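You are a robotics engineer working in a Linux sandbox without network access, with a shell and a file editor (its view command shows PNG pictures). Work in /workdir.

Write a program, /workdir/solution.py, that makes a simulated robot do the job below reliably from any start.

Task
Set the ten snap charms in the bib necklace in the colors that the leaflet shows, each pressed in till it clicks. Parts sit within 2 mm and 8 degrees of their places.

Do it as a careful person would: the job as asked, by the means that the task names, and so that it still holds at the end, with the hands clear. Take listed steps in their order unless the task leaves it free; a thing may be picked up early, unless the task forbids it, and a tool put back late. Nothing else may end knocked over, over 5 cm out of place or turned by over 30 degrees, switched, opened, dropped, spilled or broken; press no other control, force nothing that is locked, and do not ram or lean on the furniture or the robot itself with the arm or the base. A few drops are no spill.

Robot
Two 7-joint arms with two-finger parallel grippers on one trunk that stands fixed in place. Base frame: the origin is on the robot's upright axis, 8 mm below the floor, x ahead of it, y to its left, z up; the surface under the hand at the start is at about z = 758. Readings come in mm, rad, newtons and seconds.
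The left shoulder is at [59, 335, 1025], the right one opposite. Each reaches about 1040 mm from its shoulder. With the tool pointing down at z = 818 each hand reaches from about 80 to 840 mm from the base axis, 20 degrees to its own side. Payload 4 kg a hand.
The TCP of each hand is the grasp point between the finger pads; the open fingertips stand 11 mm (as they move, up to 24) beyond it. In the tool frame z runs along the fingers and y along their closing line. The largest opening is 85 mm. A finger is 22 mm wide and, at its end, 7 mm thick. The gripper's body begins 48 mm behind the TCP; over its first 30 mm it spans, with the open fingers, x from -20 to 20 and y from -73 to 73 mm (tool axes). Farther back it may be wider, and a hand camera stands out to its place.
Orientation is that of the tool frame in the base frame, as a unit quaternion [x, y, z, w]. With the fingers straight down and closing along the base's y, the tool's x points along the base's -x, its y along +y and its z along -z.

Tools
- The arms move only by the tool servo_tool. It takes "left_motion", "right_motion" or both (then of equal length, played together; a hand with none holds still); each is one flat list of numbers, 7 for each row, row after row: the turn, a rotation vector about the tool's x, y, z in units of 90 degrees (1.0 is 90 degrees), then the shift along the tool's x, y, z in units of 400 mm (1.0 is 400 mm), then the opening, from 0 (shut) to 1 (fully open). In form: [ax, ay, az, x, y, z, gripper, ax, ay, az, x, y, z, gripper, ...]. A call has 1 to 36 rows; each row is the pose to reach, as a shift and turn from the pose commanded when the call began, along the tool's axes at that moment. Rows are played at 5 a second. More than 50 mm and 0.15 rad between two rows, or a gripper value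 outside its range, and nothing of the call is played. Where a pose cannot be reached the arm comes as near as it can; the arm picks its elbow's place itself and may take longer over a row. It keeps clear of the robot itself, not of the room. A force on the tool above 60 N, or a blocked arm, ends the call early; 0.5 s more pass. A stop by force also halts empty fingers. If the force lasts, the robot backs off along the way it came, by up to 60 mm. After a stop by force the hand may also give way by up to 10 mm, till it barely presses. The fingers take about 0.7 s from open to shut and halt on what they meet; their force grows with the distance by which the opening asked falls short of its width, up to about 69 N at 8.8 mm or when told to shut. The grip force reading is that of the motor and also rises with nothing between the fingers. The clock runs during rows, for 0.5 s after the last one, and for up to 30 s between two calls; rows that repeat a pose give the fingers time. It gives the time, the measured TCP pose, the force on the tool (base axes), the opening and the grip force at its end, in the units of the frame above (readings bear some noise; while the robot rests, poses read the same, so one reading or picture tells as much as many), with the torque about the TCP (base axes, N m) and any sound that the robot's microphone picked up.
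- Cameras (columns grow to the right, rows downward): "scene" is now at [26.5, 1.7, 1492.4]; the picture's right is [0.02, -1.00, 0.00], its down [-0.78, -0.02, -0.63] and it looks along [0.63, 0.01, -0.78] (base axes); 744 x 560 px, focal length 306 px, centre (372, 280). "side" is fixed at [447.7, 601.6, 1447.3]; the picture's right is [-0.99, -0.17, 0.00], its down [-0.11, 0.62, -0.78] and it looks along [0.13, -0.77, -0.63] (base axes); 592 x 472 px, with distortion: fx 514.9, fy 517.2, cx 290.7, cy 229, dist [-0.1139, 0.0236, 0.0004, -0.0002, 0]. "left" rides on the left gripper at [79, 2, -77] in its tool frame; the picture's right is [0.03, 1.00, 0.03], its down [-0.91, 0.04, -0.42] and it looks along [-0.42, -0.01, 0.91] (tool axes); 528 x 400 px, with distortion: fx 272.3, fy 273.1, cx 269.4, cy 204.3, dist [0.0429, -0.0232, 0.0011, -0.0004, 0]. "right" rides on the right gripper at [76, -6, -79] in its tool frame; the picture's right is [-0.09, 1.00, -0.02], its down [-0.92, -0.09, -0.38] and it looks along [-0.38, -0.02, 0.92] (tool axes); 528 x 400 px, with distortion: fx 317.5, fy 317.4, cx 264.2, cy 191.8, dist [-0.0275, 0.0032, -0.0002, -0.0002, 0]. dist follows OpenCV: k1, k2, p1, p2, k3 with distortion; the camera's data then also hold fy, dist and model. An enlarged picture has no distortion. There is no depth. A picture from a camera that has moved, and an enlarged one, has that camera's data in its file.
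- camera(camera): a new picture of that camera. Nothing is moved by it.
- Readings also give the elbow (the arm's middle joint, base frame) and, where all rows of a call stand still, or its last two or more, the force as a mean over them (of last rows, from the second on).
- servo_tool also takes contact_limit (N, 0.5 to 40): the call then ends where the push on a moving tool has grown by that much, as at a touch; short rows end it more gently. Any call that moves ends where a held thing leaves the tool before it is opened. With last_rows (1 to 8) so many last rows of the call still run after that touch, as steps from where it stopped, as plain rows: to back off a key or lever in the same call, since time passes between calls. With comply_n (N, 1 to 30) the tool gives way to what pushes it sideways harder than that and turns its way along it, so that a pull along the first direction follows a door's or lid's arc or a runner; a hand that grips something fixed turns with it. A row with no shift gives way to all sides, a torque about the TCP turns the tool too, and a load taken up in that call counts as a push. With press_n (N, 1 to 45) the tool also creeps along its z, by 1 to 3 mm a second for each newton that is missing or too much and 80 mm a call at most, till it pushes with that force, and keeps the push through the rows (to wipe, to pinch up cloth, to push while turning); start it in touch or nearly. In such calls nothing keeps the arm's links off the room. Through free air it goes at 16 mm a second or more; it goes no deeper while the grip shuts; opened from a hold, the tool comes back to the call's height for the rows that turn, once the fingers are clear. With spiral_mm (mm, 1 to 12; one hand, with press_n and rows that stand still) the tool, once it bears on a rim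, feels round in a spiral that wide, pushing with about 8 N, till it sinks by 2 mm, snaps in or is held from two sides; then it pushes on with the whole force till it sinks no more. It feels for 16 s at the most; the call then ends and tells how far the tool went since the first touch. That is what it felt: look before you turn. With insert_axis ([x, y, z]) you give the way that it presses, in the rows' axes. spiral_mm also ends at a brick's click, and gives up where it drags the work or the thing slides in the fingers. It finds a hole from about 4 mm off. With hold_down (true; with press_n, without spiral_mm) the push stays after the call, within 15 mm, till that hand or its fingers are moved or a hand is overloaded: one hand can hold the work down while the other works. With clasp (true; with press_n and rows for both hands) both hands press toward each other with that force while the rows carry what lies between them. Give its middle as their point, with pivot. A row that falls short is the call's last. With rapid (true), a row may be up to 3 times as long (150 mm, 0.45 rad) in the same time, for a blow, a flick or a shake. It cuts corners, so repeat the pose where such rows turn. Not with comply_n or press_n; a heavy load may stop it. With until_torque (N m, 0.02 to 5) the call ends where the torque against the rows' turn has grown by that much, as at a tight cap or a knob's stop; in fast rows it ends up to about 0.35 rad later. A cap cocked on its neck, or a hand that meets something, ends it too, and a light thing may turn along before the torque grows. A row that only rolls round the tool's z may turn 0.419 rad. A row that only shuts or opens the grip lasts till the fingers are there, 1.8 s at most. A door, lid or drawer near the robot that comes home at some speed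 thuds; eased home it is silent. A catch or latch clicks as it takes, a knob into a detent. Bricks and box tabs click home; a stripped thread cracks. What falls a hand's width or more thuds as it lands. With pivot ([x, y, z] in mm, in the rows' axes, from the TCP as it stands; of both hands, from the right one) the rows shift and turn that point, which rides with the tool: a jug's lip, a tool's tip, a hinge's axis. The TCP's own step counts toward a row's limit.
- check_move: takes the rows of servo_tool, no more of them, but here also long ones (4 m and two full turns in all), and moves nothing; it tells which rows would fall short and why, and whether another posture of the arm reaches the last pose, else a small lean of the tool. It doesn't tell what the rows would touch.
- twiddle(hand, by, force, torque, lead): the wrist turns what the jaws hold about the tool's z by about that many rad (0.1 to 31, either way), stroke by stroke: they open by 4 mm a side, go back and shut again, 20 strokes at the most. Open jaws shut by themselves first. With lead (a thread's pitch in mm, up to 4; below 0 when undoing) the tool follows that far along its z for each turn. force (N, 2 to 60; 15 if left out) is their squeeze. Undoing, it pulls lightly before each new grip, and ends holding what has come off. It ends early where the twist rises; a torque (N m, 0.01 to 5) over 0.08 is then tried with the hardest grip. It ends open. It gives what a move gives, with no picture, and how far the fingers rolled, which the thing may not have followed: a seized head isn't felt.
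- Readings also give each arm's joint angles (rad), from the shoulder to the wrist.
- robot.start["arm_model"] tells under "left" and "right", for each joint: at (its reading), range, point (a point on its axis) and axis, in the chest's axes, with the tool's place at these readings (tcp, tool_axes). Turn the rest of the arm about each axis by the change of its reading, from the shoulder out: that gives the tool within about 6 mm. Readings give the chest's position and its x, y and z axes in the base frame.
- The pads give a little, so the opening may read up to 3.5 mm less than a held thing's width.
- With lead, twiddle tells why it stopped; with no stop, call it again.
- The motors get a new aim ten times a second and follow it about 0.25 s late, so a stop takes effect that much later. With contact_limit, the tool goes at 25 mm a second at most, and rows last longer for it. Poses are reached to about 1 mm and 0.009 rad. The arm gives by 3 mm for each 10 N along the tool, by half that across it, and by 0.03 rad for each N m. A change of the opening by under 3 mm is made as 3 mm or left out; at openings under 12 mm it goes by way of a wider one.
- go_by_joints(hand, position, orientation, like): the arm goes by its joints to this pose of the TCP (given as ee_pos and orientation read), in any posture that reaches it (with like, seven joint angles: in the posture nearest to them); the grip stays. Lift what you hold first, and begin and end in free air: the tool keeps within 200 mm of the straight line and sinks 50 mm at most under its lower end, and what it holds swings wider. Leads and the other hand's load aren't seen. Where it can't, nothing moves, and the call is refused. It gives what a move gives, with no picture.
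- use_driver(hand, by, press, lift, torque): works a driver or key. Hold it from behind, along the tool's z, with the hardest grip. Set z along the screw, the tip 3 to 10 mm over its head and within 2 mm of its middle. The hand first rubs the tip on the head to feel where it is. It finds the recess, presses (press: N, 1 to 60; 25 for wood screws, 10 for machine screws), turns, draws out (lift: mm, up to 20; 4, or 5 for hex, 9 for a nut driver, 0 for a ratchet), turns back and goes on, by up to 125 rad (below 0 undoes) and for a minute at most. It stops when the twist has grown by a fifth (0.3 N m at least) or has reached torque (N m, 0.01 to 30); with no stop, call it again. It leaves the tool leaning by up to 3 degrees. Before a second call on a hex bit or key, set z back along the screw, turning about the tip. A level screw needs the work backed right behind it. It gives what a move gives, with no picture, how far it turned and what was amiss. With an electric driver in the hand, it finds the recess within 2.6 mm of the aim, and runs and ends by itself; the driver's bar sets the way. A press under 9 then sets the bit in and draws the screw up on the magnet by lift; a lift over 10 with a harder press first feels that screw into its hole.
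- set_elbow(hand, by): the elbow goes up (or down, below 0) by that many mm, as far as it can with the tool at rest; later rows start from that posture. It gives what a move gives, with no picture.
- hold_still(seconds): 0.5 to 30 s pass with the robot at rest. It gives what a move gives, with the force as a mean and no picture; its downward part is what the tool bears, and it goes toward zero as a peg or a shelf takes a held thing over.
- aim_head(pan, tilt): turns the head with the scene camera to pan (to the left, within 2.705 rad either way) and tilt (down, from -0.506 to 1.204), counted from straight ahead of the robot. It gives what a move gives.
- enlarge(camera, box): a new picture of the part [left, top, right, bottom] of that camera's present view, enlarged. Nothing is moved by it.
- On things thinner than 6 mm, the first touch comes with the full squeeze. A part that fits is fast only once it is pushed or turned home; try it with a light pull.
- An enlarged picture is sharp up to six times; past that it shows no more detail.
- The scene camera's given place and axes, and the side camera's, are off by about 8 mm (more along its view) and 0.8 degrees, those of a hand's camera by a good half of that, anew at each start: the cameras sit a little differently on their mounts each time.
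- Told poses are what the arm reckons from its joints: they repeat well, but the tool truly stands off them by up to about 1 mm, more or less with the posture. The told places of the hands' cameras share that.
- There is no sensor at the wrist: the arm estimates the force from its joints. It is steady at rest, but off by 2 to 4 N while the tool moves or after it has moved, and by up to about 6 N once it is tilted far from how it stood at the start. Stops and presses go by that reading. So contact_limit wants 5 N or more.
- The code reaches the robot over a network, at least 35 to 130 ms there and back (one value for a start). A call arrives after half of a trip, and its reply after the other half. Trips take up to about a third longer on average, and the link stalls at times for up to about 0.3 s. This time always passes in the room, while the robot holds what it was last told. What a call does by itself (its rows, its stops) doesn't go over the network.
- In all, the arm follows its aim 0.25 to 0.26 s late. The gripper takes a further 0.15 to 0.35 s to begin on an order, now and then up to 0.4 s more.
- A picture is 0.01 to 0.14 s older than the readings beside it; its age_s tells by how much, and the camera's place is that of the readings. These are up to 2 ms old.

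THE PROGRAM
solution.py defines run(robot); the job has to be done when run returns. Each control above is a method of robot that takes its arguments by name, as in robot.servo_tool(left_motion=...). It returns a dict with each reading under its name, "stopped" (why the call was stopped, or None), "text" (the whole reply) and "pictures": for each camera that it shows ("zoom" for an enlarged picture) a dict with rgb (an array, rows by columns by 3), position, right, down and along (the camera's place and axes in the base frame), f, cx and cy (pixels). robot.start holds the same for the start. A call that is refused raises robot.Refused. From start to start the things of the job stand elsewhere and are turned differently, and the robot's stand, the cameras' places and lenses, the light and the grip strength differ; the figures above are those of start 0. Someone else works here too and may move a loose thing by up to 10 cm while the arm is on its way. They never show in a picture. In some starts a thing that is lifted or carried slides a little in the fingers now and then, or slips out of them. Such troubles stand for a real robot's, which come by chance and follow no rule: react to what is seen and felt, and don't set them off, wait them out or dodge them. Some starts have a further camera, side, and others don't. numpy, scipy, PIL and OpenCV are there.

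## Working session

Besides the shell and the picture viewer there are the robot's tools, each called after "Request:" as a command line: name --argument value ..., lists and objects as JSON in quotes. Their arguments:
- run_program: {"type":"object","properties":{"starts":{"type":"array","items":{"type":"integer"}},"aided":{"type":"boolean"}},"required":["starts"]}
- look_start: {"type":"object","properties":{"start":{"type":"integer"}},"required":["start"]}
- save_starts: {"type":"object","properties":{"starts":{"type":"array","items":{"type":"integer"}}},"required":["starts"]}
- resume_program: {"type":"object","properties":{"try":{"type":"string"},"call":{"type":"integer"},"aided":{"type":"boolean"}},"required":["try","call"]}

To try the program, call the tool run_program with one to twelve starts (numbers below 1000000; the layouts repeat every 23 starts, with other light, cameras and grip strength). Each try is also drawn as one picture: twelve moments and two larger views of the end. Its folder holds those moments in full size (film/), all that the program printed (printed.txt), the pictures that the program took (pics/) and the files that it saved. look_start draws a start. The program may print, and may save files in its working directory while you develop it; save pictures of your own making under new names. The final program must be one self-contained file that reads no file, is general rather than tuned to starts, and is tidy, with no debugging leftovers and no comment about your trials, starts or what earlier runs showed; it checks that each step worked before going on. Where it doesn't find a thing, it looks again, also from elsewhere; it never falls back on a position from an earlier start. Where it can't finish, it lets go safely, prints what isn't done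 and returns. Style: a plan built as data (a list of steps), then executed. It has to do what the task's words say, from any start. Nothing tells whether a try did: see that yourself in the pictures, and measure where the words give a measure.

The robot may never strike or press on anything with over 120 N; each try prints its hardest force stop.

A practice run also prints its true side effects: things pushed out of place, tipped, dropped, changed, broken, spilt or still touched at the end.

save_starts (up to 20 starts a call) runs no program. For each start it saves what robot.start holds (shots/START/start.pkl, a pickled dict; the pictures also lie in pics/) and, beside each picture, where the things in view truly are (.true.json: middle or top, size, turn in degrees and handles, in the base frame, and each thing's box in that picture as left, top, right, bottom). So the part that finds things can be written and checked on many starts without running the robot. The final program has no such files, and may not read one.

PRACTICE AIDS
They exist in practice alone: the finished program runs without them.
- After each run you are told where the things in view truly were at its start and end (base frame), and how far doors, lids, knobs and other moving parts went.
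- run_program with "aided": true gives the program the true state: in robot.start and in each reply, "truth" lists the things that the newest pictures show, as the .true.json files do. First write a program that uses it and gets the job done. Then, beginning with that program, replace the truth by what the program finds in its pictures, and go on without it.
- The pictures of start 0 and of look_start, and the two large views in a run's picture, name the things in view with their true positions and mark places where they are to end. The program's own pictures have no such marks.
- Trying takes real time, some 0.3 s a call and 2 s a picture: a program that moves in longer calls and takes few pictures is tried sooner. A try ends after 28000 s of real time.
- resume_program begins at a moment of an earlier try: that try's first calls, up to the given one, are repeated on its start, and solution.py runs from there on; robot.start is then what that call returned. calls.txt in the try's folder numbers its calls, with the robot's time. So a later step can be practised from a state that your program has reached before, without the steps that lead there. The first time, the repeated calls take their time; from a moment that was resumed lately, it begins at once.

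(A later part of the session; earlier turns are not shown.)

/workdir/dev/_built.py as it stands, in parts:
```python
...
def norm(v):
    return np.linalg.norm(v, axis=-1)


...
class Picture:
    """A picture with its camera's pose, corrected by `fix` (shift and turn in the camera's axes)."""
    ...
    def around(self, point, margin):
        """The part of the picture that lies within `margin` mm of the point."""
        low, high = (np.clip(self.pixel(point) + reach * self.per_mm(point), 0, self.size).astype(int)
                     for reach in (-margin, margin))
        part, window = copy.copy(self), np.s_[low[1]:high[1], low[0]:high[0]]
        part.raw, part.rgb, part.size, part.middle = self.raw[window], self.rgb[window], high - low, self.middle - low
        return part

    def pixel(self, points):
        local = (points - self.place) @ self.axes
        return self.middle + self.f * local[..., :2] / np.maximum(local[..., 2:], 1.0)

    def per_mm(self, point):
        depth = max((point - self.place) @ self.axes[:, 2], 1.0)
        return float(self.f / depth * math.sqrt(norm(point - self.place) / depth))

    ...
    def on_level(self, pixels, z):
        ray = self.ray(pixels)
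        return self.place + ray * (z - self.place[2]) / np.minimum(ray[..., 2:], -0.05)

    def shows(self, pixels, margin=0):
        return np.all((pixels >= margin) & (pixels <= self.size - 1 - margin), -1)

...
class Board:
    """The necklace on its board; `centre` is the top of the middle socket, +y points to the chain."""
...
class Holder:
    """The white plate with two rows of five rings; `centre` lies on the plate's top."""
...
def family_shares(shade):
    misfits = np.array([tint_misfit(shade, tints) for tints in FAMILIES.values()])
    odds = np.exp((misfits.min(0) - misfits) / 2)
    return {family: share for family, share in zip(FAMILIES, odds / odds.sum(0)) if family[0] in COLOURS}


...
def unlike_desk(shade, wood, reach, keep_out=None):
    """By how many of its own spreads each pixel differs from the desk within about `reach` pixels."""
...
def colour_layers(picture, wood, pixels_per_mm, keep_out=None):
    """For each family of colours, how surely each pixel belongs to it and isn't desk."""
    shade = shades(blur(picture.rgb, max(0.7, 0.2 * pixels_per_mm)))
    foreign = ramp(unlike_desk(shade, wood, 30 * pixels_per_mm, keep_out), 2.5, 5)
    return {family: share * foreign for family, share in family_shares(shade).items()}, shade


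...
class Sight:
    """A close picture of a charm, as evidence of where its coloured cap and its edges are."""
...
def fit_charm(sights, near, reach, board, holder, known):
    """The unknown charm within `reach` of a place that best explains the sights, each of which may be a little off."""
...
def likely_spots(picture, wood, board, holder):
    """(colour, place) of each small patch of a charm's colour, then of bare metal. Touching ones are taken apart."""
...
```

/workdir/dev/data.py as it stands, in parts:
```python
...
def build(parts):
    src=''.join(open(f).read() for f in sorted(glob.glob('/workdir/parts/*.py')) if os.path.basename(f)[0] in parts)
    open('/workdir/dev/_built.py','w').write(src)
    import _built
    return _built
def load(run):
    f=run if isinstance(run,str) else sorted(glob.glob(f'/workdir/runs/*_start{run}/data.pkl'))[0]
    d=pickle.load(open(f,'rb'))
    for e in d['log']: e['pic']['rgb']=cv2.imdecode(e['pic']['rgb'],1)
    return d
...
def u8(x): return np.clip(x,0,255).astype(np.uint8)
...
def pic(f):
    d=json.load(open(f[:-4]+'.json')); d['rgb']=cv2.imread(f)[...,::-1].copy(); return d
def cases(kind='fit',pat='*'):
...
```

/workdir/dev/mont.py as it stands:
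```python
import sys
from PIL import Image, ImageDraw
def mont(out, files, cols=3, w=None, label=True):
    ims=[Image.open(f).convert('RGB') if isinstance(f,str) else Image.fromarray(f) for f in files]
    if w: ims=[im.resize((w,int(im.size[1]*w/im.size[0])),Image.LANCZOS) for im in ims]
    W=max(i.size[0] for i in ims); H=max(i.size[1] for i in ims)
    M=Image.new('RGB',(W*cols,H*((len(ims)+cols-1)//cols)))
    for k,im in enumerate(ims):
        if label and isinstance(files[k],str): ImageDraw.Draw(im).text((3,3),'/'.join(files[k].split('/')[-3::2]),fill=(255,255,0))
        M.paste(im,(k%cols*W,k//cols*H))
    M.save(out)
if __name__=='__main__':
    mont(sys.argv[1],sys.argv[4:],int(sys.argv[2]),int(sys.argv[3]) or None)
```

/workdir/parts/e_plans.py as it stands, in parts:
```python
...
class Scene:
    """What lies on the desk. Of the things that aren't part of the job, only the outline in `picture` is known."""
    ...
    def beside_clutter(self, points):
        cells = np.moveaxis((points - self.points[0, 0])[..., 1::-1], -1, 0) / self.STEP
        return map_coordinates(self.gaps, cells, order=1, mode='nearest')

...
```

```bash
cd /workdir && df -h . /tmp | cat; du -sh runs; ls runs | tail -4; ls runs/037_start1021; python dev/t_spot.py '037_*' 2>&1 | cut -c1-220 | tail -70
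```

```text
Filesystem      Size  Used Avail Use% Mounted on
/dev/vda        252G  8.5G   73G  11% /
/dev/vda        252G  8.5G   73G  11% /
6.3G	runs
036_start1022
037_start1002
037_start1016
037_start1021
calls.txt
cases.pkl
dump.pkl
film
film.png
joints.txt
log.txt
pics
printed.txt
solution.py
37/1021:5 0 wrong 0 False [0.] 0.00 false  0.7s 
37/1021:12 9 wrong 1 False [-4.5  2.6  5.5] 0.96 false ye832,340:0.64 3.3s 
      purple T0 tilt 0 [-4.2  1.6  5.4] 0.97
      blue T0 tilt 0 [-6.3  3.5  6.3] 0.94
      blue T0 tilt 0 [-4.5  2.7  6.6] 0.97
      purple T0 tilt 0 [-5.3  2.   5.5] 0.97
      teal T0 tilt 0 [-3.5  3.3  5.5] 0.90
      red T0 tilt 0 [-4.2  2.6  6. ] 0.96
      teal T90 tilt 88 [-3.5 -0.1  5.4] 0.91
      pink T0 tilt 0 [-5.2  2.3  5.5] 0.97
      purple T90 tilt 0 [-95.3  17.    4.5] 0.97
      yellow T0 tilt 0 [-4.6  3.4  5.5] 0.95
37/1021:12 0 wrong 0 False [0.] 0.00 false  1.0s 
37/1021:50 9 wrong 1 False [-0.2  3.4  0.7] 0.94 false  3.7s 
      purple T90 tilt 0 [-90.8  18.4  -0.3] 0.98
37/1021:50 0 wrong 0 False [0.] 0.00 false  0.7s 
37/1021:58 9 wrong 1 False [-0.7 -1.1  0.5] 0.96 false  3.9s 
      purple T90 tilt 0 [-90.6  14.3  -0.5] 0.98
37/1021:58 0 wrong 0 False [0.] 0.00 false  0.7s 
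37/1021:95 9 wrong 1 False [-0.9 -1.   0.5] 0.96 false  3.5s 
      purple T90 tilt 0 [-90.9  14.3  -0.3] 0.98
37/1021:95 1 wrong 0 False [-1.  -0.6  0. ] 0.98 false  1.0s 
37/1021:125 8 wrong 1 False [-0.4 -1.   0.5] 0.96 false  2.8s 
      purple T90 tilt 0 [-90.8  14.3  -0.4] 0.98
37/1021:125 2 wrong 0 False [-0.5 -0.6  0.2] 0.98 false  1.3s 
37/1021:160 7 wrong 1 False [-0.3 -1.   0.4] 0.96 false  2.7s 
      purple T90 tilt 0 [-90.9  14.3  -0.3] 0.98
37/1021:160 3 wrong 0 False [-0.5 -0.5 -0. ] 0.97 false  1.7s 
37/1021:199 6 wrong 1 False [-0.1 -0.9  0.4] 0.94 false  2.3s 
      pink T90 tilt 0 [-101.5  -21.9   -0.5] 0.98
37/1021:199 4 wrong 0 False [-0.4 -0.6  0.1] 0.98 false pi835,-67:0.67 1.8s 
37/1021:235 6 wrong 1 False [-0.1 -0.9  0.4] 0.96 false  2.5s 
      pink T90 tilt 0 [-101.7  -21.9   -0.4] 0.98
37/1021:235 5 wrong 0 False [-0.4 -0.4 -0.2] 0.98 false pi834,-67:0.67 1.8s 
37/1021:248 6 wrong 2 False [-0.5 -0.9  0.4] 0.94 false  2.5s 
      red T30 tilt 137 [-3.8 -1.3  4.4] 0.57
      pink T90 tilt 0 [-101.8  -21.9   -0.2] 0.98
37/1021:248 5 wrong 0 False [-0.5 -0.3 -0.2] 0.97 false pi833,-58:0.69 2.2s 
37/1021:286 5 wrong 1 False [-0.3 -0.9  0.2] 0.95 false  1.7s 
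      pink T90 tilt 0 [-102.2  -22.     0.1] 0.98
37/1021:286 6 wrong 0 False [-0.3 -0.5 -0.2] 0.97 false  2.3s 
37/1021:347 4 wrong 1 False [-0.3 -0.7  0.3] 0.96 false  2.6s 
      pink T90 tilt 0 [-101.9  -21.9   -0.2] 0.98
37/1021:347 7 wrong 0 False [-0.3 -0.5 -0.1] 0.97 false pi835,-66:0.68 2.5s 
37/1021:384 4 wrong 0 False [-0.2 -0.5  0.3] 0.94 false  2.4s 
      yellow T90 tilt 88 [ 101.2 -141.3   -0.6] 0.54
37/1021:384 8 wrong 0 False [-0.3 -0.4 -0.1] 0.97 false  2.2s 
37/1021:385 8 wrong 0 False [-0.3 -0.6  0.2] 0.94 false  2.2s 
37/1021:386 0 wrong 0 False [0.] 0.00 false  0.5s 
37/1021:387 7 wrong 0 False [-0.3 -0.4  0.1] 0.94 false  1.4s 
37/1021:388 6 wrong 1 False [-0.3 -0.6  0. ] 0.95 false re1038,-93:0.68 3.1s 
      yellow T90 tilt 0 [-138.9 -111.8   12.4] 0.93
37/1021:389 0 wrong 1 False [0.] 0.00 false ye837,335:0.71 te906,489:0.61 1.3s 
      yellow T90 tilt 41 [ 54.8 160.7  -0.3] 0.71
37/1021:390 7 wrong 0 False [-0.3 -0.4  0.1] 0.97 false  2.0s 
37/1021:403 4 wrong 1 False [-0.2 -0.5  0.3] 0.94 false  2.0s 
      pink T90 tilt 180 [ 57.6 147.1  -0.5] 0.46
37/1021:403 8 wrong 0 False [-0.3 -0.4 -0.1] 0.97 false  2.1s 
37/1021:404 8 wrong 0 False [-0.3 -0.6  0.2] 0.94 false  2.3s 
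37/1021:405 0 wrong 0 False [0.] 0.00 false  0.7s 
37/1021:406 7 wrong 0 False [-0.3 -0.5  0.1] 0.94 false  1.8s 
37/1021:407 6 wrong 1 False [-0.4 -0.5  0.4] 0.95 false  3.3s 
      yellow T90 tilt 0 [-139.  -111.8   12.5] 0.93
37/1021:408 0 wrong 1 False [0.] 0.00 false ye837,336:0.70 1.1s 
      yellow T90 tilt 41 [ 54.4 161.6  -0.3] 0.70
37/1021:409 7 wrong 0 False [-0.2 -0.4  0. ] 0.97 false  1.9s 
37/1021:473 4 wrong 0 False [-0.1 -0.5  0.1] 0.94 false  1.9s 
37/1021:473 9 wrong 0 False [-0.4 -0.5  0. ] 0.96 false pi833,-57:0.68 2.1s 
37/1021:506 3 wrong 0 False [-0.4 -0.3  0.3] 0.95 false  2.4s 
37/1021:506 10 wrong 0 True [-0.7 -0.6 -0. ] 0.96 false  2.8s 
```

```bash
cd /workdir && ls runs/037_start1002 runs/037_start1016; cat > dev/t_why.py <<'E'
import sys; sys.path.insert(0,'/workdir/dev')
from data import *
S=build('abcde')
np.set_printoptions(precision=2,suppress=True,linewidth=200)
pat,ns,x,y=sys.argv[1],sys.argv[2].split(','),float(sys.argv[3]),float(sys.argv[4])
ims=[]
for c in cases('spot',pat):
    if c['name'].split(':')[1] not in ns: continue
    b=S.Board(**c['board']); h=c['holder'] and S.Holder(**c['holder']); P=lambda f:S.Picture(pic(f),c['fix'],c['gains'])
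    sc=S.Scene(P(c['wide']),c['wood'],b,h); p=P(c['files'][0]); q=np.array([x,y,b.desk+9])
    if not p.shows(p.pixel(q),15): continue
    print(c['name'],'wood',c['wood'],'clutter',sc.beside_clutter(q[None]))
    for col,pl in S.likely_spots(p,c['wood'],b,h):
        if S.norm(pl-q)<40:
            f=S.fit_charm([S.Sight(p.around(pl,32),pl,col,c['wood'],b.scale)],pl,9,b,h,[])
            print('  spot',col,pl,sc.beside_clutter(pl[None]),f)
    rough=p.per_mm(p.on_level(p.size/2,b.desk)); L,sh=S.colour_layers(p,c['wood'],rough)
    u=S.unlike_desk(sh,c['wood'],30*rough); fs=S.family_shares(sh)[('pink','red')]
    px=p.pixel(q).astype(int); print('  shade',sh[px[1],px[0]-3], u[px[1],px[0]-3])
    g=lambda a:u8(np.dstack([a]*3))
    ims+=[u8(p.rgb),g(255*L[('pink','red')]),g(u*40)]
mont('/workdir/view/a.png',ims,3,500)
E
python dev/t_why.py '037_*' 384,388 782 175
```

```text
runs/037_start1002:
joints.txt
log.txt
pics
printed.txt
solution.py

runs/037_start1016:
joints.txt
log.txt
pics
printed.txt
solution.py
37/1021:384 wood [0.37 0.01] clutter [26.59]
  shade [ 0.17 -0.05  5.79] 12.405251
37/1021:388 wood [0.37 0.01] clutter [26.59]
  shade [ 0.17 -0.06  5.78] 12.0879545
```

View /workdir/view/a.png

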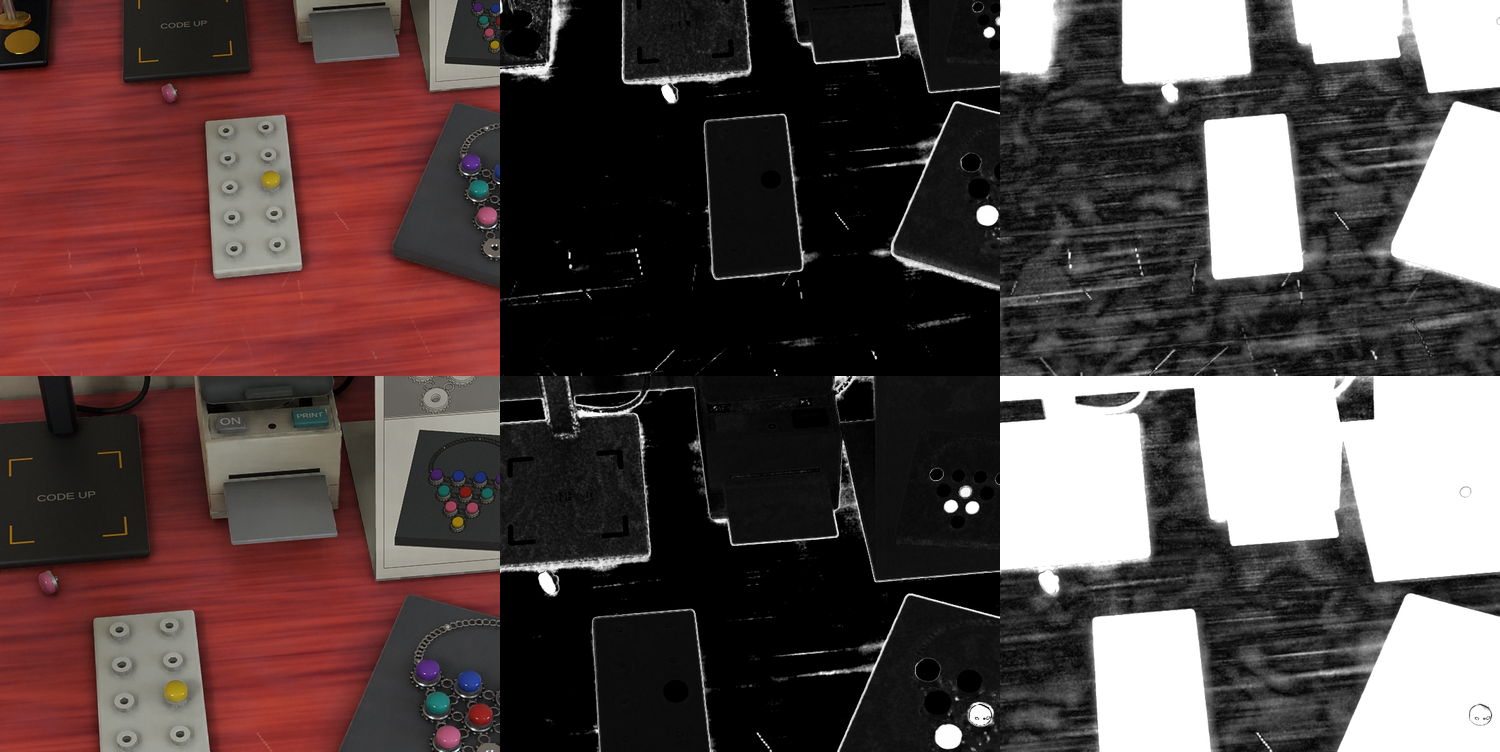

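```bash
cd /workdir && for s in 1002 1016; do echo == $s; wc -l runs/037_start$s/log.txt; tail -4 runs/037_start$s/log.txt | cut -c1-250; cat runs/037_start$s/printed.txt | tail -5 | cut -c1-300; ls runs/037_start$s/pics | wc -l; done; ls -la --time-style=full-iso runs/037_start*/log.txt
```

```text
== 1002
164 runs/037_start1002/log.txt
 440   924 STEP set the charm in socket 7 teal
 447   933 survey [ 532.4 -239.1  785.5] 264.7 1.039 [592.9 -44.8 770.9] pu680,58:0.98 pu618,-7:0.91 te513,-3:0.90 re631,-99:0.86 ye893,186:0.67 pi762,-148:0.62 ye831,-144:0.57 re804,63:0.53 pi636,-159:0.52 ye841,164:0.52 pi449,-170:0.51 pi774,-70:0.
 447   933 choose teal [513.5  -3.6 782.3] tilt 0 az 0 tr 0.90
 447   933 views ['0.7', '0.3', '1.3']
Setback in trying to set the charm in socket 4: no charm is where one was seen
Setback in trying to set the charm in socket 4: no charm is where one was seen
Setback in trying to set the charm in socket 4: no charm is where one was seen
Setback in trying to set the charm in socket 4: no charm is where one was seen
Setback in trying to set the charm in socket 4: no charm is where one was seen
344
== 1016
223 runs/037_start1016/log.txt
 692  1154 survey [ 588.3 -198.7  783.5] 128.8 1.044 [616.1   5.8 768.8] ye901,280:0.63 ye903,254:0.53
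 698  1154 views ['1.3', '0.9', '1.9']
 705  1171 views ['1.1', '3.1', '2.5']
 713  1187 choose teal [977.2  -8.6 766.8] tilt 87 az 133 tr 0.53
Setback in trying to set the charm in socket 10: no charm is where one was seen
Setback in trying to set the charm in socket 10: no charm is where one was seen
Setback in trying to set the charm in socket 10: no charm is where one was seen
Setback in trying to set the charm in socket 10: no charm is where one was seen
Setback in trying to set the charm in socket 10: no charm is where one was seen
506
-rw-r--r-- 1 agent agent 15458 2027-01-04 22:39:26.074476510 +0000 runs/037_start1002/log.txt
-rw-r--r-- 1 agent agent 14594 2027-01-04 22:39:22.026476339 +0000 runs/037_start1016/log.txt
-rw-r--r-- 1 agent agent 14775 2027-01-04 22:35:46.966467268 +0000 runs/037_start1021/log.txt
```

```bash
cd /workdir && for s in 1002 1016; do echo == $s; grep -n -E "STEP|choose|etback|SETBACK|inspect|!" runs/037_start$s/log.txt | cut -c1-190; cat runs/037_start$s/printed.txt | sort | uniq -c; done
```

```text
== 1002
1:   0     0 STEP read the leaflet 
6:   8    16 STEP measure the necklace 
10:  45    79 STEP match the cameras 
13:  54    92 STEP set the charm in socket 1 pink
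15:  57    92 choose pink [576.9  -6.3 782.4] tilt 0 az 0 tr 0.87
28:  91   149 STEP set the charm in socket 2 blue
30:  98   157 choose blue [594.   42.3 769.1] tilt 0 az 0 tr 0.97
43: 131   214 STEP set the charm in socket 3 blue
46: 139   224 choose blue [725.3 -43.9 768.7] tilt 0 az 0 tr 0.87
60: 178   292 STEP set the charm in socket 4 pink
62: 183   297 choose pink [ 449.  -176.8  769.2] tilt 59 az -7 tr 0.54
66: 190   326 SETBACK no charm is where one was seen
68: 197   336 choose pink [ 767.6 -149.2  766.4] tilt 30 az -140 tr 0.65
75: 215   386 SETBACK the hand met something: stopped in row 1 (left hand): the force on the tool changed by as much as was asked; the commanded pose now lies on the row's line, as far along
78: 230   397 choose pink [ 635.9 -159.   791.4] tilt 128 az 3 tr 0.52
82: 237   438 SETBACK no charm is where one was seen
84: 248   443 choose pink [ 762.6 -148.5  768.4] tilt 89 az -169 tr 0.65
91: 259   494 SETBACK the hand met something: stopped in row 1 (right hand): the force on the tool changed by as much as was asked; the commanded pose now lies on the row's line, as far alon
94: 265   505 choose pink [ 770.  -199.7  770.7] tilt 44 az -5 tr 0.61
98: 277   540 SETBACK no charm is where one was seen
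100: 284   548 choose pink [ 767.5 -222.6  770.3] tilt 46 az -2 tr 0.60
104: 291   575 SETBACK no charm is where one was seen
106: 302   581 choose red [ 629.3 -145.7  767.9] tilt 92 az 81 tr 0.53
110: 310   635 SETBACK no charm is where one was seen
113: 321   643 choose pink [ 635.7 -158.9  791.6] tilt 126 az 4 tr 0.53
117: 328   683 SETBACK no charm is where one was seen
119: 339   689 choose pink [ 449.  -176.8  769.2] tilt 59 az -6 tr 0.54
123: 346   734 SETBACK no charm is where one was seen
125: 359   744 choose pink [ 767.9 -220.2  770.6] tilt 44 az -5 tr 0.59
129: 366   797 SETBACK no charm is where one was seen
130: 366   797 STEP set the charm in socket 5 teal
133: 372   805 choose teal [554.  -61.9 782.3] tilt 0 az 0 tr 0.93
146: 402   858 STEP set the charm in socket 6 yellow
148: 409   867 choose yellow [592.8 -64.3 782.3] tilt 0 az 0 tr 0.96
161: 440   924 STEP set the charm in socket 7 teal
163: 447   933 choose teal [513.5  -3.6 782.3] tilt 0 az 0 tr 0.90
      8 Setback in trying to set the charm in socket 4: no charm is where one was seen
      1 Setback in trying to set the charm in socket 4: the hand met something: stopped in row 1 (left hand): the force on the tool changed by as much as was asked; the commanded pose now lies on the row's line, as far along as the tool got
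      1 Setback in trying to set the charm in socket 4: the hand met something: stopped in row 1 (right hand): the force on the tool changed by as much as was asked; the commanded pose now lies on the row's line, as far along as the tool got
== 1016
1:   0     0 STEP read the leaflet 
6:   8    15 STEP measure the necklace 
11:  43    70 STEP match the cameras 
14:  52    81 STEP set the charm in socket 1 blue
16:  55    81 choose blue [536.2  17.7 780.1] tilt 0 az 0 tr 0.98
29:  82   129 STEP set the charm in socket 2 pink
31:  86   131 choose pink [709.   52.2 780.4] tilt 0 az 0 tr 0.86
44: 118   181 STEP set the charm in socket 3 pink
46: 122   185 choose pink [602.8  18.4 780.2] tilt 0 az 0 tr 0.84
60: 154   239 STEP set the charm in socket 4 blue
62: 158   242 choose blue [624.5  74.3 767.1] tilt 0 az 0 tr 0.97
75: 186   289 STEP set the charm in socket 5 teal
77: 191   293 choose teal [578.3 -18.9 780.2] tilt 0 az 0 tr 0.97
90: 220   341 STEP set the charm in socket 6 yellow
92: 224   344 choose yellow [618.2 -16.2 780. ] tilt 0 az 0 tr 0.94
105: 254   393 STEP set the charm in socket 7 teal
108: 262   403 choose teal [669.4  12.7 779.9] tilt 0 az 0 tr 0.97
121: 292   450 STEP set the charm in socket 8 purple
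123: 299   457 choose purple [580.5  80.5 767.3] tilt 0 az 0 tr 0.97
136: 329   507 STEP set the charm in socket 9 purple
138: 333   510 choose purple [628.7 129.5 767.1] tilt 0 az 0 tr 0.97
151: 362   554 STEP set the charm in socket 10 red
155: 389   598 SETBACK the arm fell short of a pose
162: 420   648 choose yellow [904.1 254.4 766.3] tilt 129 az 10 tr 0.54
166: 437   681 SETBACK no charm is where one was seen
171: 468   734 choose yellow [904.  254.4 766.3] tilt 129 az 11 tr 0.54
176: 486   772 SETBACK no charm is where one was seen
181: 517   825 choose yellow [874.8 246.  766.9] tilt 92 az 0 tr 0.53
185: 531   859 SETBACK no charm is where one was seen
190: 562   910 choose pink [ 545.6 -165.2  789.6] tilt 98 az 125 tr 0.56
195: 573   948 SETBACK no charm is where one was seen
199: 600   990 choose yellow [904.  254.5 766.3] tilt 129 az 11 tr 0.53
202: 612  1015 SETBACK no charm is where one was seen
207: 641  1062 choose yellow [872.1 246.7 767.7] tilt 114 az 10 tr 0.62
212: 656  1095 SETBACK no charm is where one was seen
217: 687  1148 choose blue [996.8 253.5 766. ] tilt 86 az 98 tr 0.75
219: 689  1154 SETBACK no charm is where one was seen
223: 713  1187 choose teal [977.2  -8.6 766.8] tilt 87 az 133 tr 0.53
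      7 Setback in trying to set the charm in socket 10: no charm is where one was seen
      1 Setback in trying to set the charm in socket 10: the arm fell short of a pose
```

```bash
cd /workdir && sed -n 149,175p runs/037_start1016/log.txt | cut -c1-260; grep survey runs/037_start1016/log.txt | head -14 | cut -c1-260; python - <<'E'
import json,glob
for f in sorted(glob.glob('runs/037_start1016/pics/*_zoom.json')):
    n=int(f.split('/')[-1].split('_')[0])
    if 395<=n<=490:
        d=json.load(open(f)); print(n,[round(x) for x in d['position']], round(d['f']), end=' | ')
E
```

```text
 359   550   HEARD snap
 360   551 push True 1.2/0.5:6/1 1.1/0.3:9/1 1.0/0.1:13/1 -0.1/0.5:16/1 -0.1/0.5:3/2
 362   554 STEP set the charm in socket 10 red
 369   562 survey [ 588.3 -198.7  783.5] 128.8 1.044 [616.2   6.  768.8] ye903,254:0.53
 375   562 views ['0.3', '0.4', '1.1']
 384   587 views ['0.2', '0.2', '0.9']
 389   598 SETBACK the arm fell short of a pose
 392   604   joints right
 393   607   joints right
 394   611   joints right
 397   611 survey [ 588.3 -198.7  783.5] 128.8 1.044 [616.2   6.  768.8] ye904,254:0.54
 403   611 views ['0.3', '0.3', '0.9']
 411   628 views ['0.2', '1.2', '0.9']
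 420   648 choose yellow [904.1 254.4 766.3] tilt 129 az 10 tr 0.54
 422   657 views ['13.0', '5.2', '18.3']
 432   675 fit left 2 pink [907.1 247.1 765.3] tilt 112 az 13 tr 0.18 tint 0.02 0.01 err [356.4 339.7   2. ] T180
 437   681 fit left 3 pink [907.1 247.2 765.4] tilt 112 az 12 tr 0.12 tint 0.01 0.01 err [356.5 339.8   2.1] T180
 437   681 SETBACK no charm is where one was seen
 442   697   joints left
 445   697 survey [ 588.3 -198.7  783.5] 128.8 1.044 [616.1   5.8 768.8] ye900,280:0.64 ye903,254:0.54
 451   697 views ['0.3', '0.3', '0.9']
 459   714 views ['0.2', '1.2', '0.9']
 468   734 choose yellow [904.  254.4 766.3] tilt 129 az 11 tr 0.54
 471   747   joints right
 471   747 views ['13.9', '5.8', '18.8']
 481   766 fit left 2 pink [907.5 246.6 765.3] tilt 112 az 11 tr 0.18 tint 0.02 0.01 err [356.9 339.3   2. ] T180
 486   772 fit left 3 pink [925.9 239.1 766.8] tilt 146 az 30 tr 0.16 tint -0.03 -0.02 err [376.  331.6   4.3] T180
   5    15 survey [ 605.9 -207.4  777.9] 129.1 1.000 [630.4  -2.9 764.3] te683,4:0.98 pu594,71:0.97 bl637,65:0.97 pu641,120:0.97 bl551,8:0.97 te593,-27:0.96 ye632,-24:0.95 pi722,43:0.85 pi616,9:0.84 ye910,272:0.61 ye914,245:0.54
  11    15 survey [ 605.9 -207.4  777.9] 129.1 1.000 [630.3  -2.9 764.3] te683,4:0.98 bl638,65:0.97 pu593,71:0.97 pu641,120:0.97 bl551,8:0.97 te593,-27:0.96 ye632,-24:0.95 pi722,43:0.85 pi616,9:0.83 ye910,272:0.61 ye913,245:0.53
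  47    73 survey [ 601.4 -206.   783.5] 129.0 1.044 [626.7  -2.9 768.8] pu590,70:0.98 bl547,8:0.98 pu637,119:0.97 bl634,64:0.97 te679,4:0.97 te589,-27:0.96 ye628,-24:0.92 pi718,43:0.88 pi613,9:0.82 ye905,270:0.62 ye908,244:0.53
  55    81 survey [ 588.3 -198.5  783.5] 128.6 1.044 [616.1   5.7 768.8] bl536,17:0.98 pu628,129:0.98 pu580,80:0.98 bl624,74:0.98 te669,12:0.97 te578,-18:0.96 ye618,-16:0.94 pi709,52:0.86 pi602,18:0.83 ye901,280:0.63 ye904,254:0.53
  86   131 survey [ 588.3 -198.6  783.5] 128.6 1.044 [616.2   5.7 768.8] bl624,74:0.97 pu580,80:0.97 pu628,129:0.97 te669,12:0.97 te578,-18:0.97 ye617,-16:0.94 pi709,52:0.86 pi602,18:0.85 ye916,273:0.70 ye901,281:0.59 ye903,254:0.53
 122   185 survey [ 588.2 -198.4  783.5] 128.5 1.044 [616.1   6.  768.8] pu628,129:0.97 pu580,80:0.97 bl624,74:0.97 te669,12:0.97 te578,-18:0.96 ye618,-16:0.94 pi602,18:0.84 ye900,280:0.63 ye903,254:0.53
 158   242 survey [ 588.2 -198.4  783.5] 128.5 1.044 [616.2   5.9 768.8] bl624,74:0.97 pu580,80:0.97 te669,12:0.97 pu628,129:0.97 te578,-18:0.97 ye618,-16:0.93 ye904,254:0.54
 191   293 survey [ 588.2 -198.4  783.5] 128.5 1.044 [616.2   5.9 768.8] te669,12:0.97 pu628,129:0.97 pu580,80:0.97 te578,-18:0.97 ye618,-16:0.93 ye901,281:0.60 ye903,254:0.54
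 224   344 survey [ 588.1 -198.5  783.5] 128.5 1.044 [616.2   5.8 768.8] pu628,129:0.97 te669,12:0.97 pu580,80:0.97 ye618,-16:0.94 ye901,281:0.59 ye904,254:0.53
 262   403 survey [ 588.1 -198.5  783.5] 128.5 1.044 [616.2   6.  768.8] pu628,129:0.97 pu580,80:0.97 te669,12:0.97 ye904,254:0.53
 299   457 survey [ 588.  -198.4  783.5] 128.4 1.044 [616.1   5.9 768.8] pu628,129:0.97 pu580,80:0.97 ye901,280:0.64 ye904,254:0.53
 333   510 survey [ 588.  -198.4  783.5] 128.4 1.044 [616.2   5.9 768.8] pu628,129:0.97 ye901,281:0.59 ye903,254:0.54
 369   562 survey [ 588.3 -198.7  783.5] 128.8 1.044 [616.2   6.  768.8] ye903,254:0.53
 397   611 survey [ 588.3 -198.7  783.5] 128.8 1.044 [616.2   6.  768.8] ye904,254:0.54
397 [631, -200, 921] 1213 | 411 [34, -4, 1504] 534 | 412 [34, -4, 1504] 1718 | 413 [34, -4, 1504] 1392 | 414 [34, -4, 1504] 1506 | 415 [34, -4, 1504] 1482 | 416 [34, -4, 1504] 1526 | 418 [34, -4, 1504] 1850 | 419 [34, -4, 1504] 1836 | 420 [34, -4, 1504] 1875 | 423 [519, 108, 977] 290 | 426 [648, -212, 951] 290 | 429 [482, -48, 969] 290 | 431 [527, -58, 992] 290 | 441 [34, -4, 1504] 534 | 442 [34, -4, 1504] 1718 | 443 [34, -4, 1504] 1392 | 444 [34, -4, 1504] 1506 | 445 [34, -4, 1504] 1482 | 446 [34, -4, 1504] 1526 | 447 [34, -4, 1504] 1850 | 448 [34, -4, 1504] 1836 | 449 [34, -4, 1504] 1875 | 452 [520, 107, 977] 290 | 455 [672, -183, 987] 290 | 458 [532, -138, 971] 290 | 461 [527, -57, 992] 290 | 464 [593, -379, 1002] 290 | 467 [500, -186, 1031] 290 | 475 [719, 324, 926] 1590 | 480 [730, 99, 869] 1582 | 485 [766, 151, 954] 1636 | 
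```

```bash
cd /workdir && P=runs/037_start1016/pics; python dev/mont.py view/a.png 2 744 $P/412_zoom.png $P/413_zoom.png $P/429_zoom.png $P/458_zoom.png
```

```text
(no output)
```

View /workdir/view/a.png

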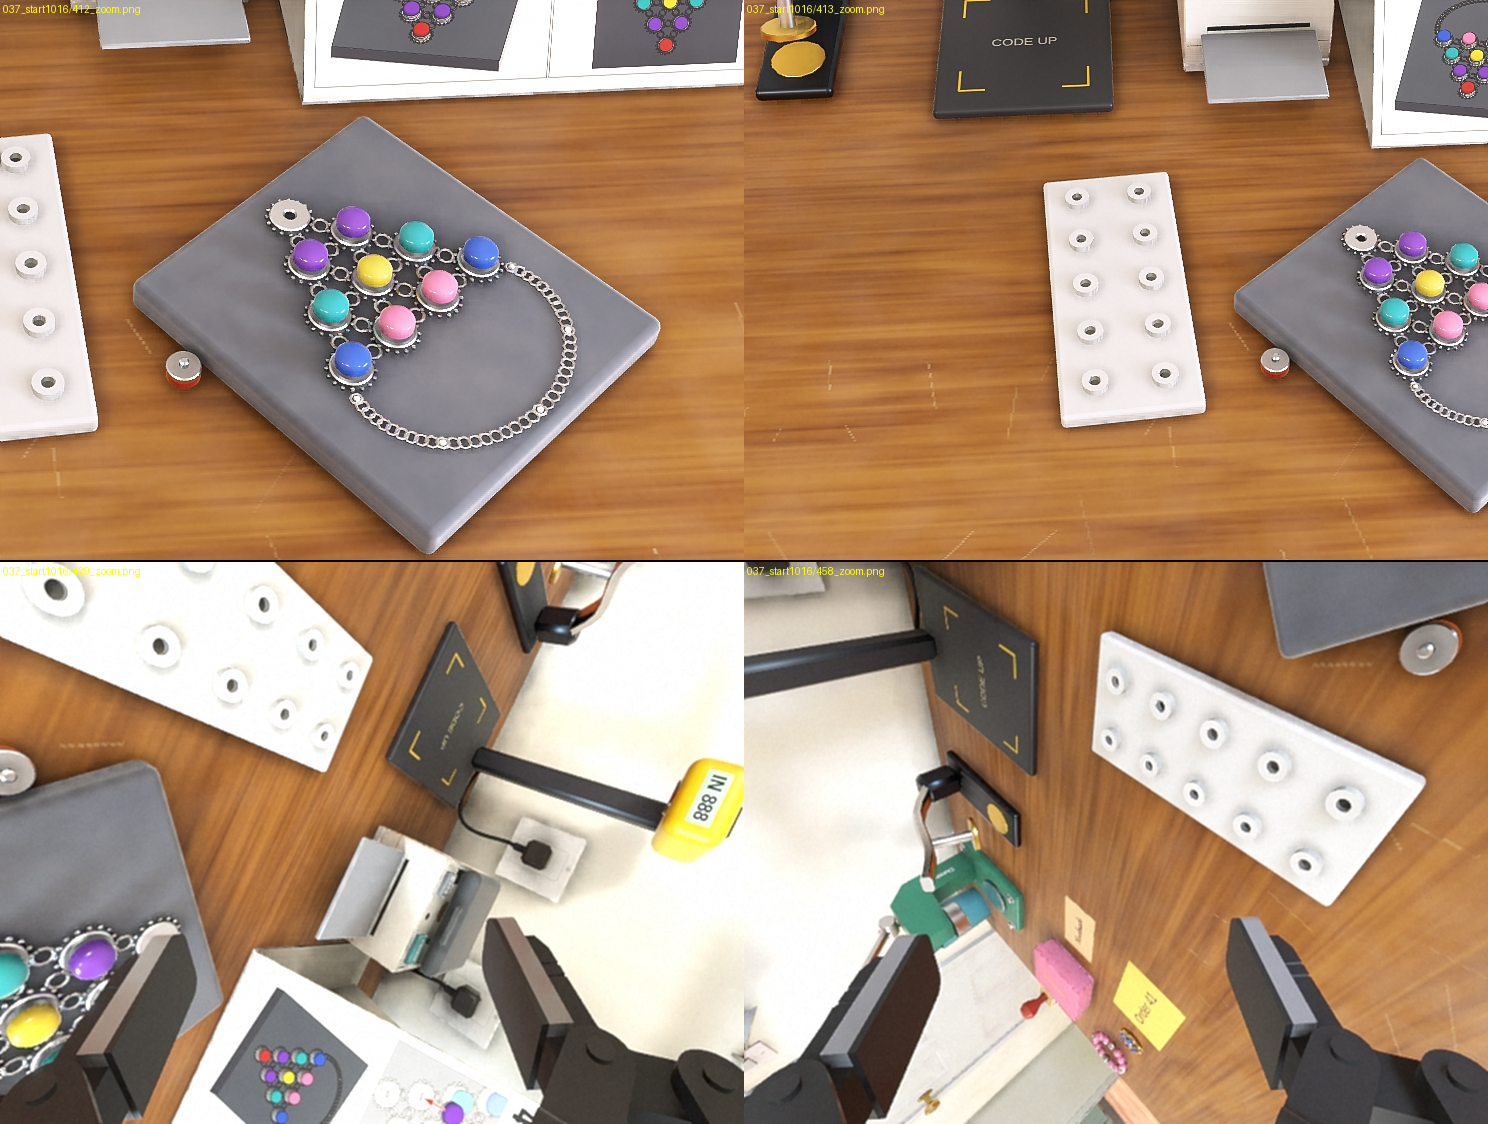

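```bash
cd /workdir && sed -n '67,92p' runs/037_start1002/log.txt | cut -c1-300; grep -n -A14 "choose pink \[ *76" runs/033_start1002/log.txt | cut -c1-220 | head -60;  python - <<'E'
import json,glob
for f in sorted(glob.glob('runs/037_start1002/pics/*_zoom.json')):
    n=int(f.split('/')[-1].split('_')[0])
    if 205<=n<=295:
        d=json.load(open(f)); print(n,[round(x) for x in d['position']], round(d['f']), end=' | ')
E
```

```text
 197   336 survey [ 532.2 -239.   785.5] 264.7 1.039 [592.8 -44.9 770.9] pu681,58:0.98 ye592,-64:0.96 te554,-61:0.93 pu618,-7:0.91 te513,-3:0.91 re631,-100:0.86 ye893,186:0.67 pi767,-149:0.65 ye828,-144:0.59 re804,63:0.54 pi636,-159:0.53 pi449,-166:0.52
 197   336 choose pink [ 767.6 -149.2  766.4] tilt 30 az -140 tr 0.65
 197   336 views ['0.6', '1.5', '2.2']
 207   370 fit left 2 pink [ 764.5 -148.8  768. ] tilt 89 az -161 tr 0.51 tint 0.02 -0.01 err [-0.8 -0.2  1. ] T90
 212   377 fit left 3 pink [ 764.6 -148.7  767.8] tilt 90 az -161 tr 0.56 tint 0.21 -0.07 err [-0.6 -0.1  0.8] T90
 212   377 grasp left False cost 28.1 lean 46 yaw -14 side 0 open 28 [-7.4  0.  21. ] clear [-0.5  4.8]
 214   384 refind [-0.1 -0.2 -0. ] 0.42 err [-0.8 -0.3  0.8] T90
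 215   386   STOP stopped in row 1 (left hand): the force on the tool changed by as much as was asked; the commanded pose now li
 215   386 SETBACK the hand met something: stopped in row 1 (left hand): the force on the tool changed by as much as was asked; the commanded pose now lies on the row's line, as far along as the tool got
 221   397   joints left
 224   397 survey [ 532.2 -239.   785.5] 264.7 1.039 [592.8 -44.8 770.9] pu681,58:0.98 ye592,-64:0.96 te554,-61:0.94 te513,-3:0.91 pu618,-7:0.91 re631,-100:0.86 ye893,186:0.67 pi762,-148:0.66 ye830,-144:0.59 pi448,-176:0.54 pi635,-158:0.52 ye841,164:0.51 re804,62:0.49 re628,-145:0.52 pi620,-328:0.47
 230   397 choose pink [ 635.9 -159.   791.4] tilt 128 az 3 tr 0.52
 230   397 views ['0.9', '0.8', '1.7']
 235   435 fit right 2 red [ 639.8 -156.5  788.2] tilt 180 az -180 tr 0.12 tint 0.22 0.03 err [  7.8 -56.5  24. ] T0
 237   438 fit right 3 red [ 645.1 -141.   765.4] tilt 180 az -180 tr 0.13 tint 0.42 0.06 err [ 13.1 -41.    1.2] T0
 237   438 SETBACK no charm is where one was seen
 242   443 survey [ 532.2 -239.   785.5] 264.8 1.039 [592.8 -44.8 770.9] pu680,58:0.97 ye592,-64:0.96 te554,-61:0.93 pu618,-7:0.91 te513,-3:0.91 re631,-99:0.86 pi762,-148:0.65 ye830,-144:0.59 pi635,-158:0.53 ye841,164:0.52 re889,132:0.51 re805,62:0.50 pi620,-328:0.47
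 248   443 choose pink [ 762.6 -148.5  768.4] tilt 89 az -169 tr 0.65
 248   443 views ['2.0', '2.2', '2.7']
 253   476 fit right 2 pink [ 763.9 -148.4  768.6] tilt 90 az -161 tr 0.66 tint 0.02 -0.01 err [-1.4  0.1  1.6] T90
 255   479 fit right 3 pink [ 763.7 -148.6  768.5] tilt 90 az -161 tr 0.67 tint 0.03 0.00 err [-1.5 -0.   1.5] T90
 255   479 grasp right False cost 26.2 lean 46 yaw -15 side 0 open 28 [-2.4  0.  21. ] clear [0.3 1.9]
 258   493 refind [0.3 0.9 0. ] 0.37 err [-1.2  0.9  1.6] T90
 259   494   STOP stopped in row 1 (right hand): the force on the tool changed by as much as was asked; the commanded pose now l
 259   494 SETBACK the hand met something: stopped in row 1 (right hand): the force on the tool changed by as much as was asked; the commanded pose now lies on the row's line, as far along as the tool got
 262   505   joints right
68: 190   355 choose pink [ 767.9 -148.3  766.4] tilt 30 az 140 tr 0.67
69- 190   355 views ['2.5', '1.0', '1.2']
70- 195   389 fit right 2 pink [ 764.3 -148.2  768.2] tilt 90 az -162 tr 0.61 tint 0.01 -0.01 
71- 197   392 fit right 3 pink [ 764.1 -148.4  768.1] tilt 90 az -162 tr 0.62 tint 0.01 0.01 
72- 197   392 grasp right False cost 32.0 lean 22 yaw -45 side 0 open 28 [ 5.2  0.  21.5] clear [1.2 2.5]
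73- 202   408 refind [ 0.3  0.6 -0. ] 0.34 
74- 206   414   lower 0 [0.9 0.4 0.5]
75- 208   418 held False [ 4.6  0.  21.7] lam -0 w -2.3
76- 208   418 lay cost 10.5 lean -21 yaw -75 side 0 open 23 [ 420.9 -413.3  790. ] tilt 90
77- 215   429   lower 0 [-0.4 -0.2  1. ]
78- 217   433 views ['1.3', '1.2', '1.3']
79- 223   445 fit right 2 pink [ 416.  -412.1  769.1] tilt 89 az 176 tr 0.74 tint 0.09 -0.06 
80- 225   448 fit right 3 pink [ 415.8 -412.3  769. ] tilt 89 az 176 tr 0.76 tint 0.08 -0.06 
81- 225   448 grasp right False cost 8.8 lean 0 yaw -4 side 0 open 28 [ 2.8 -0.  19.6] clear [ 6.2 49.3]
82- 227   452 refind [-0.   0.1  0. ] 0.77 
213 [25, -15, 1492] 533 | 214 [25, -15, 1492] 1651 | 215 [25, -15, 1492] 1341 | 218 [407, -33, 975] 1521 | 221 [332, -281, 970] 1554 | 223 [237, -182, 911] 1545 | 229 [25, -15, 1492] 533 | 230 [25, -15, 1492] 1651 | 231 [25, -15, 1492] 1341 | 237 [585, -176, 942] 1588 | 242 [728, 18, 954] 1589 | 248 [695, -100, 1005] 1521 | 250 [714, -142, 938] 1105 | 259 [25, -15, 1492] 533 | 260 [25, -15, 1492] 1651 | 261 [25, -15, 1492] 1341 | 262 [25, -15, 1492] 1484 | 263 [25, -15, 1492] 1416 | 264 [25, -15, 1492] 1555 | 265 [25, -15, 1492] 1780 | 266 [25, -15, 1492] 1712 | 267 [25, -15, 1492] 1858 | 270 [588, -305, 995] 1631 | 273 [503, -21, 960] 1584 | 275 [513, -146, 1015] 1554 | 278 [25, -15, 1492] 533 | 279 [25, -15, 1492] 1651 | 280 [25, -15, 1492] 1341 | 281 [25, -15, 1492] 1484 | 282 [25, -15, 1492] 1416 | 283 [25, -15, 1492] 1555 | 284 [25, -15, 1492] 1780 | 286 [25, -15, 1492] 1712 | 287 [25, -15, 1492] 1858 | 289 [590, -249, 929] 1569 | 293 [635, -20, 947] 1584 | 295 [564, -148, 929] 1569 | 
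```

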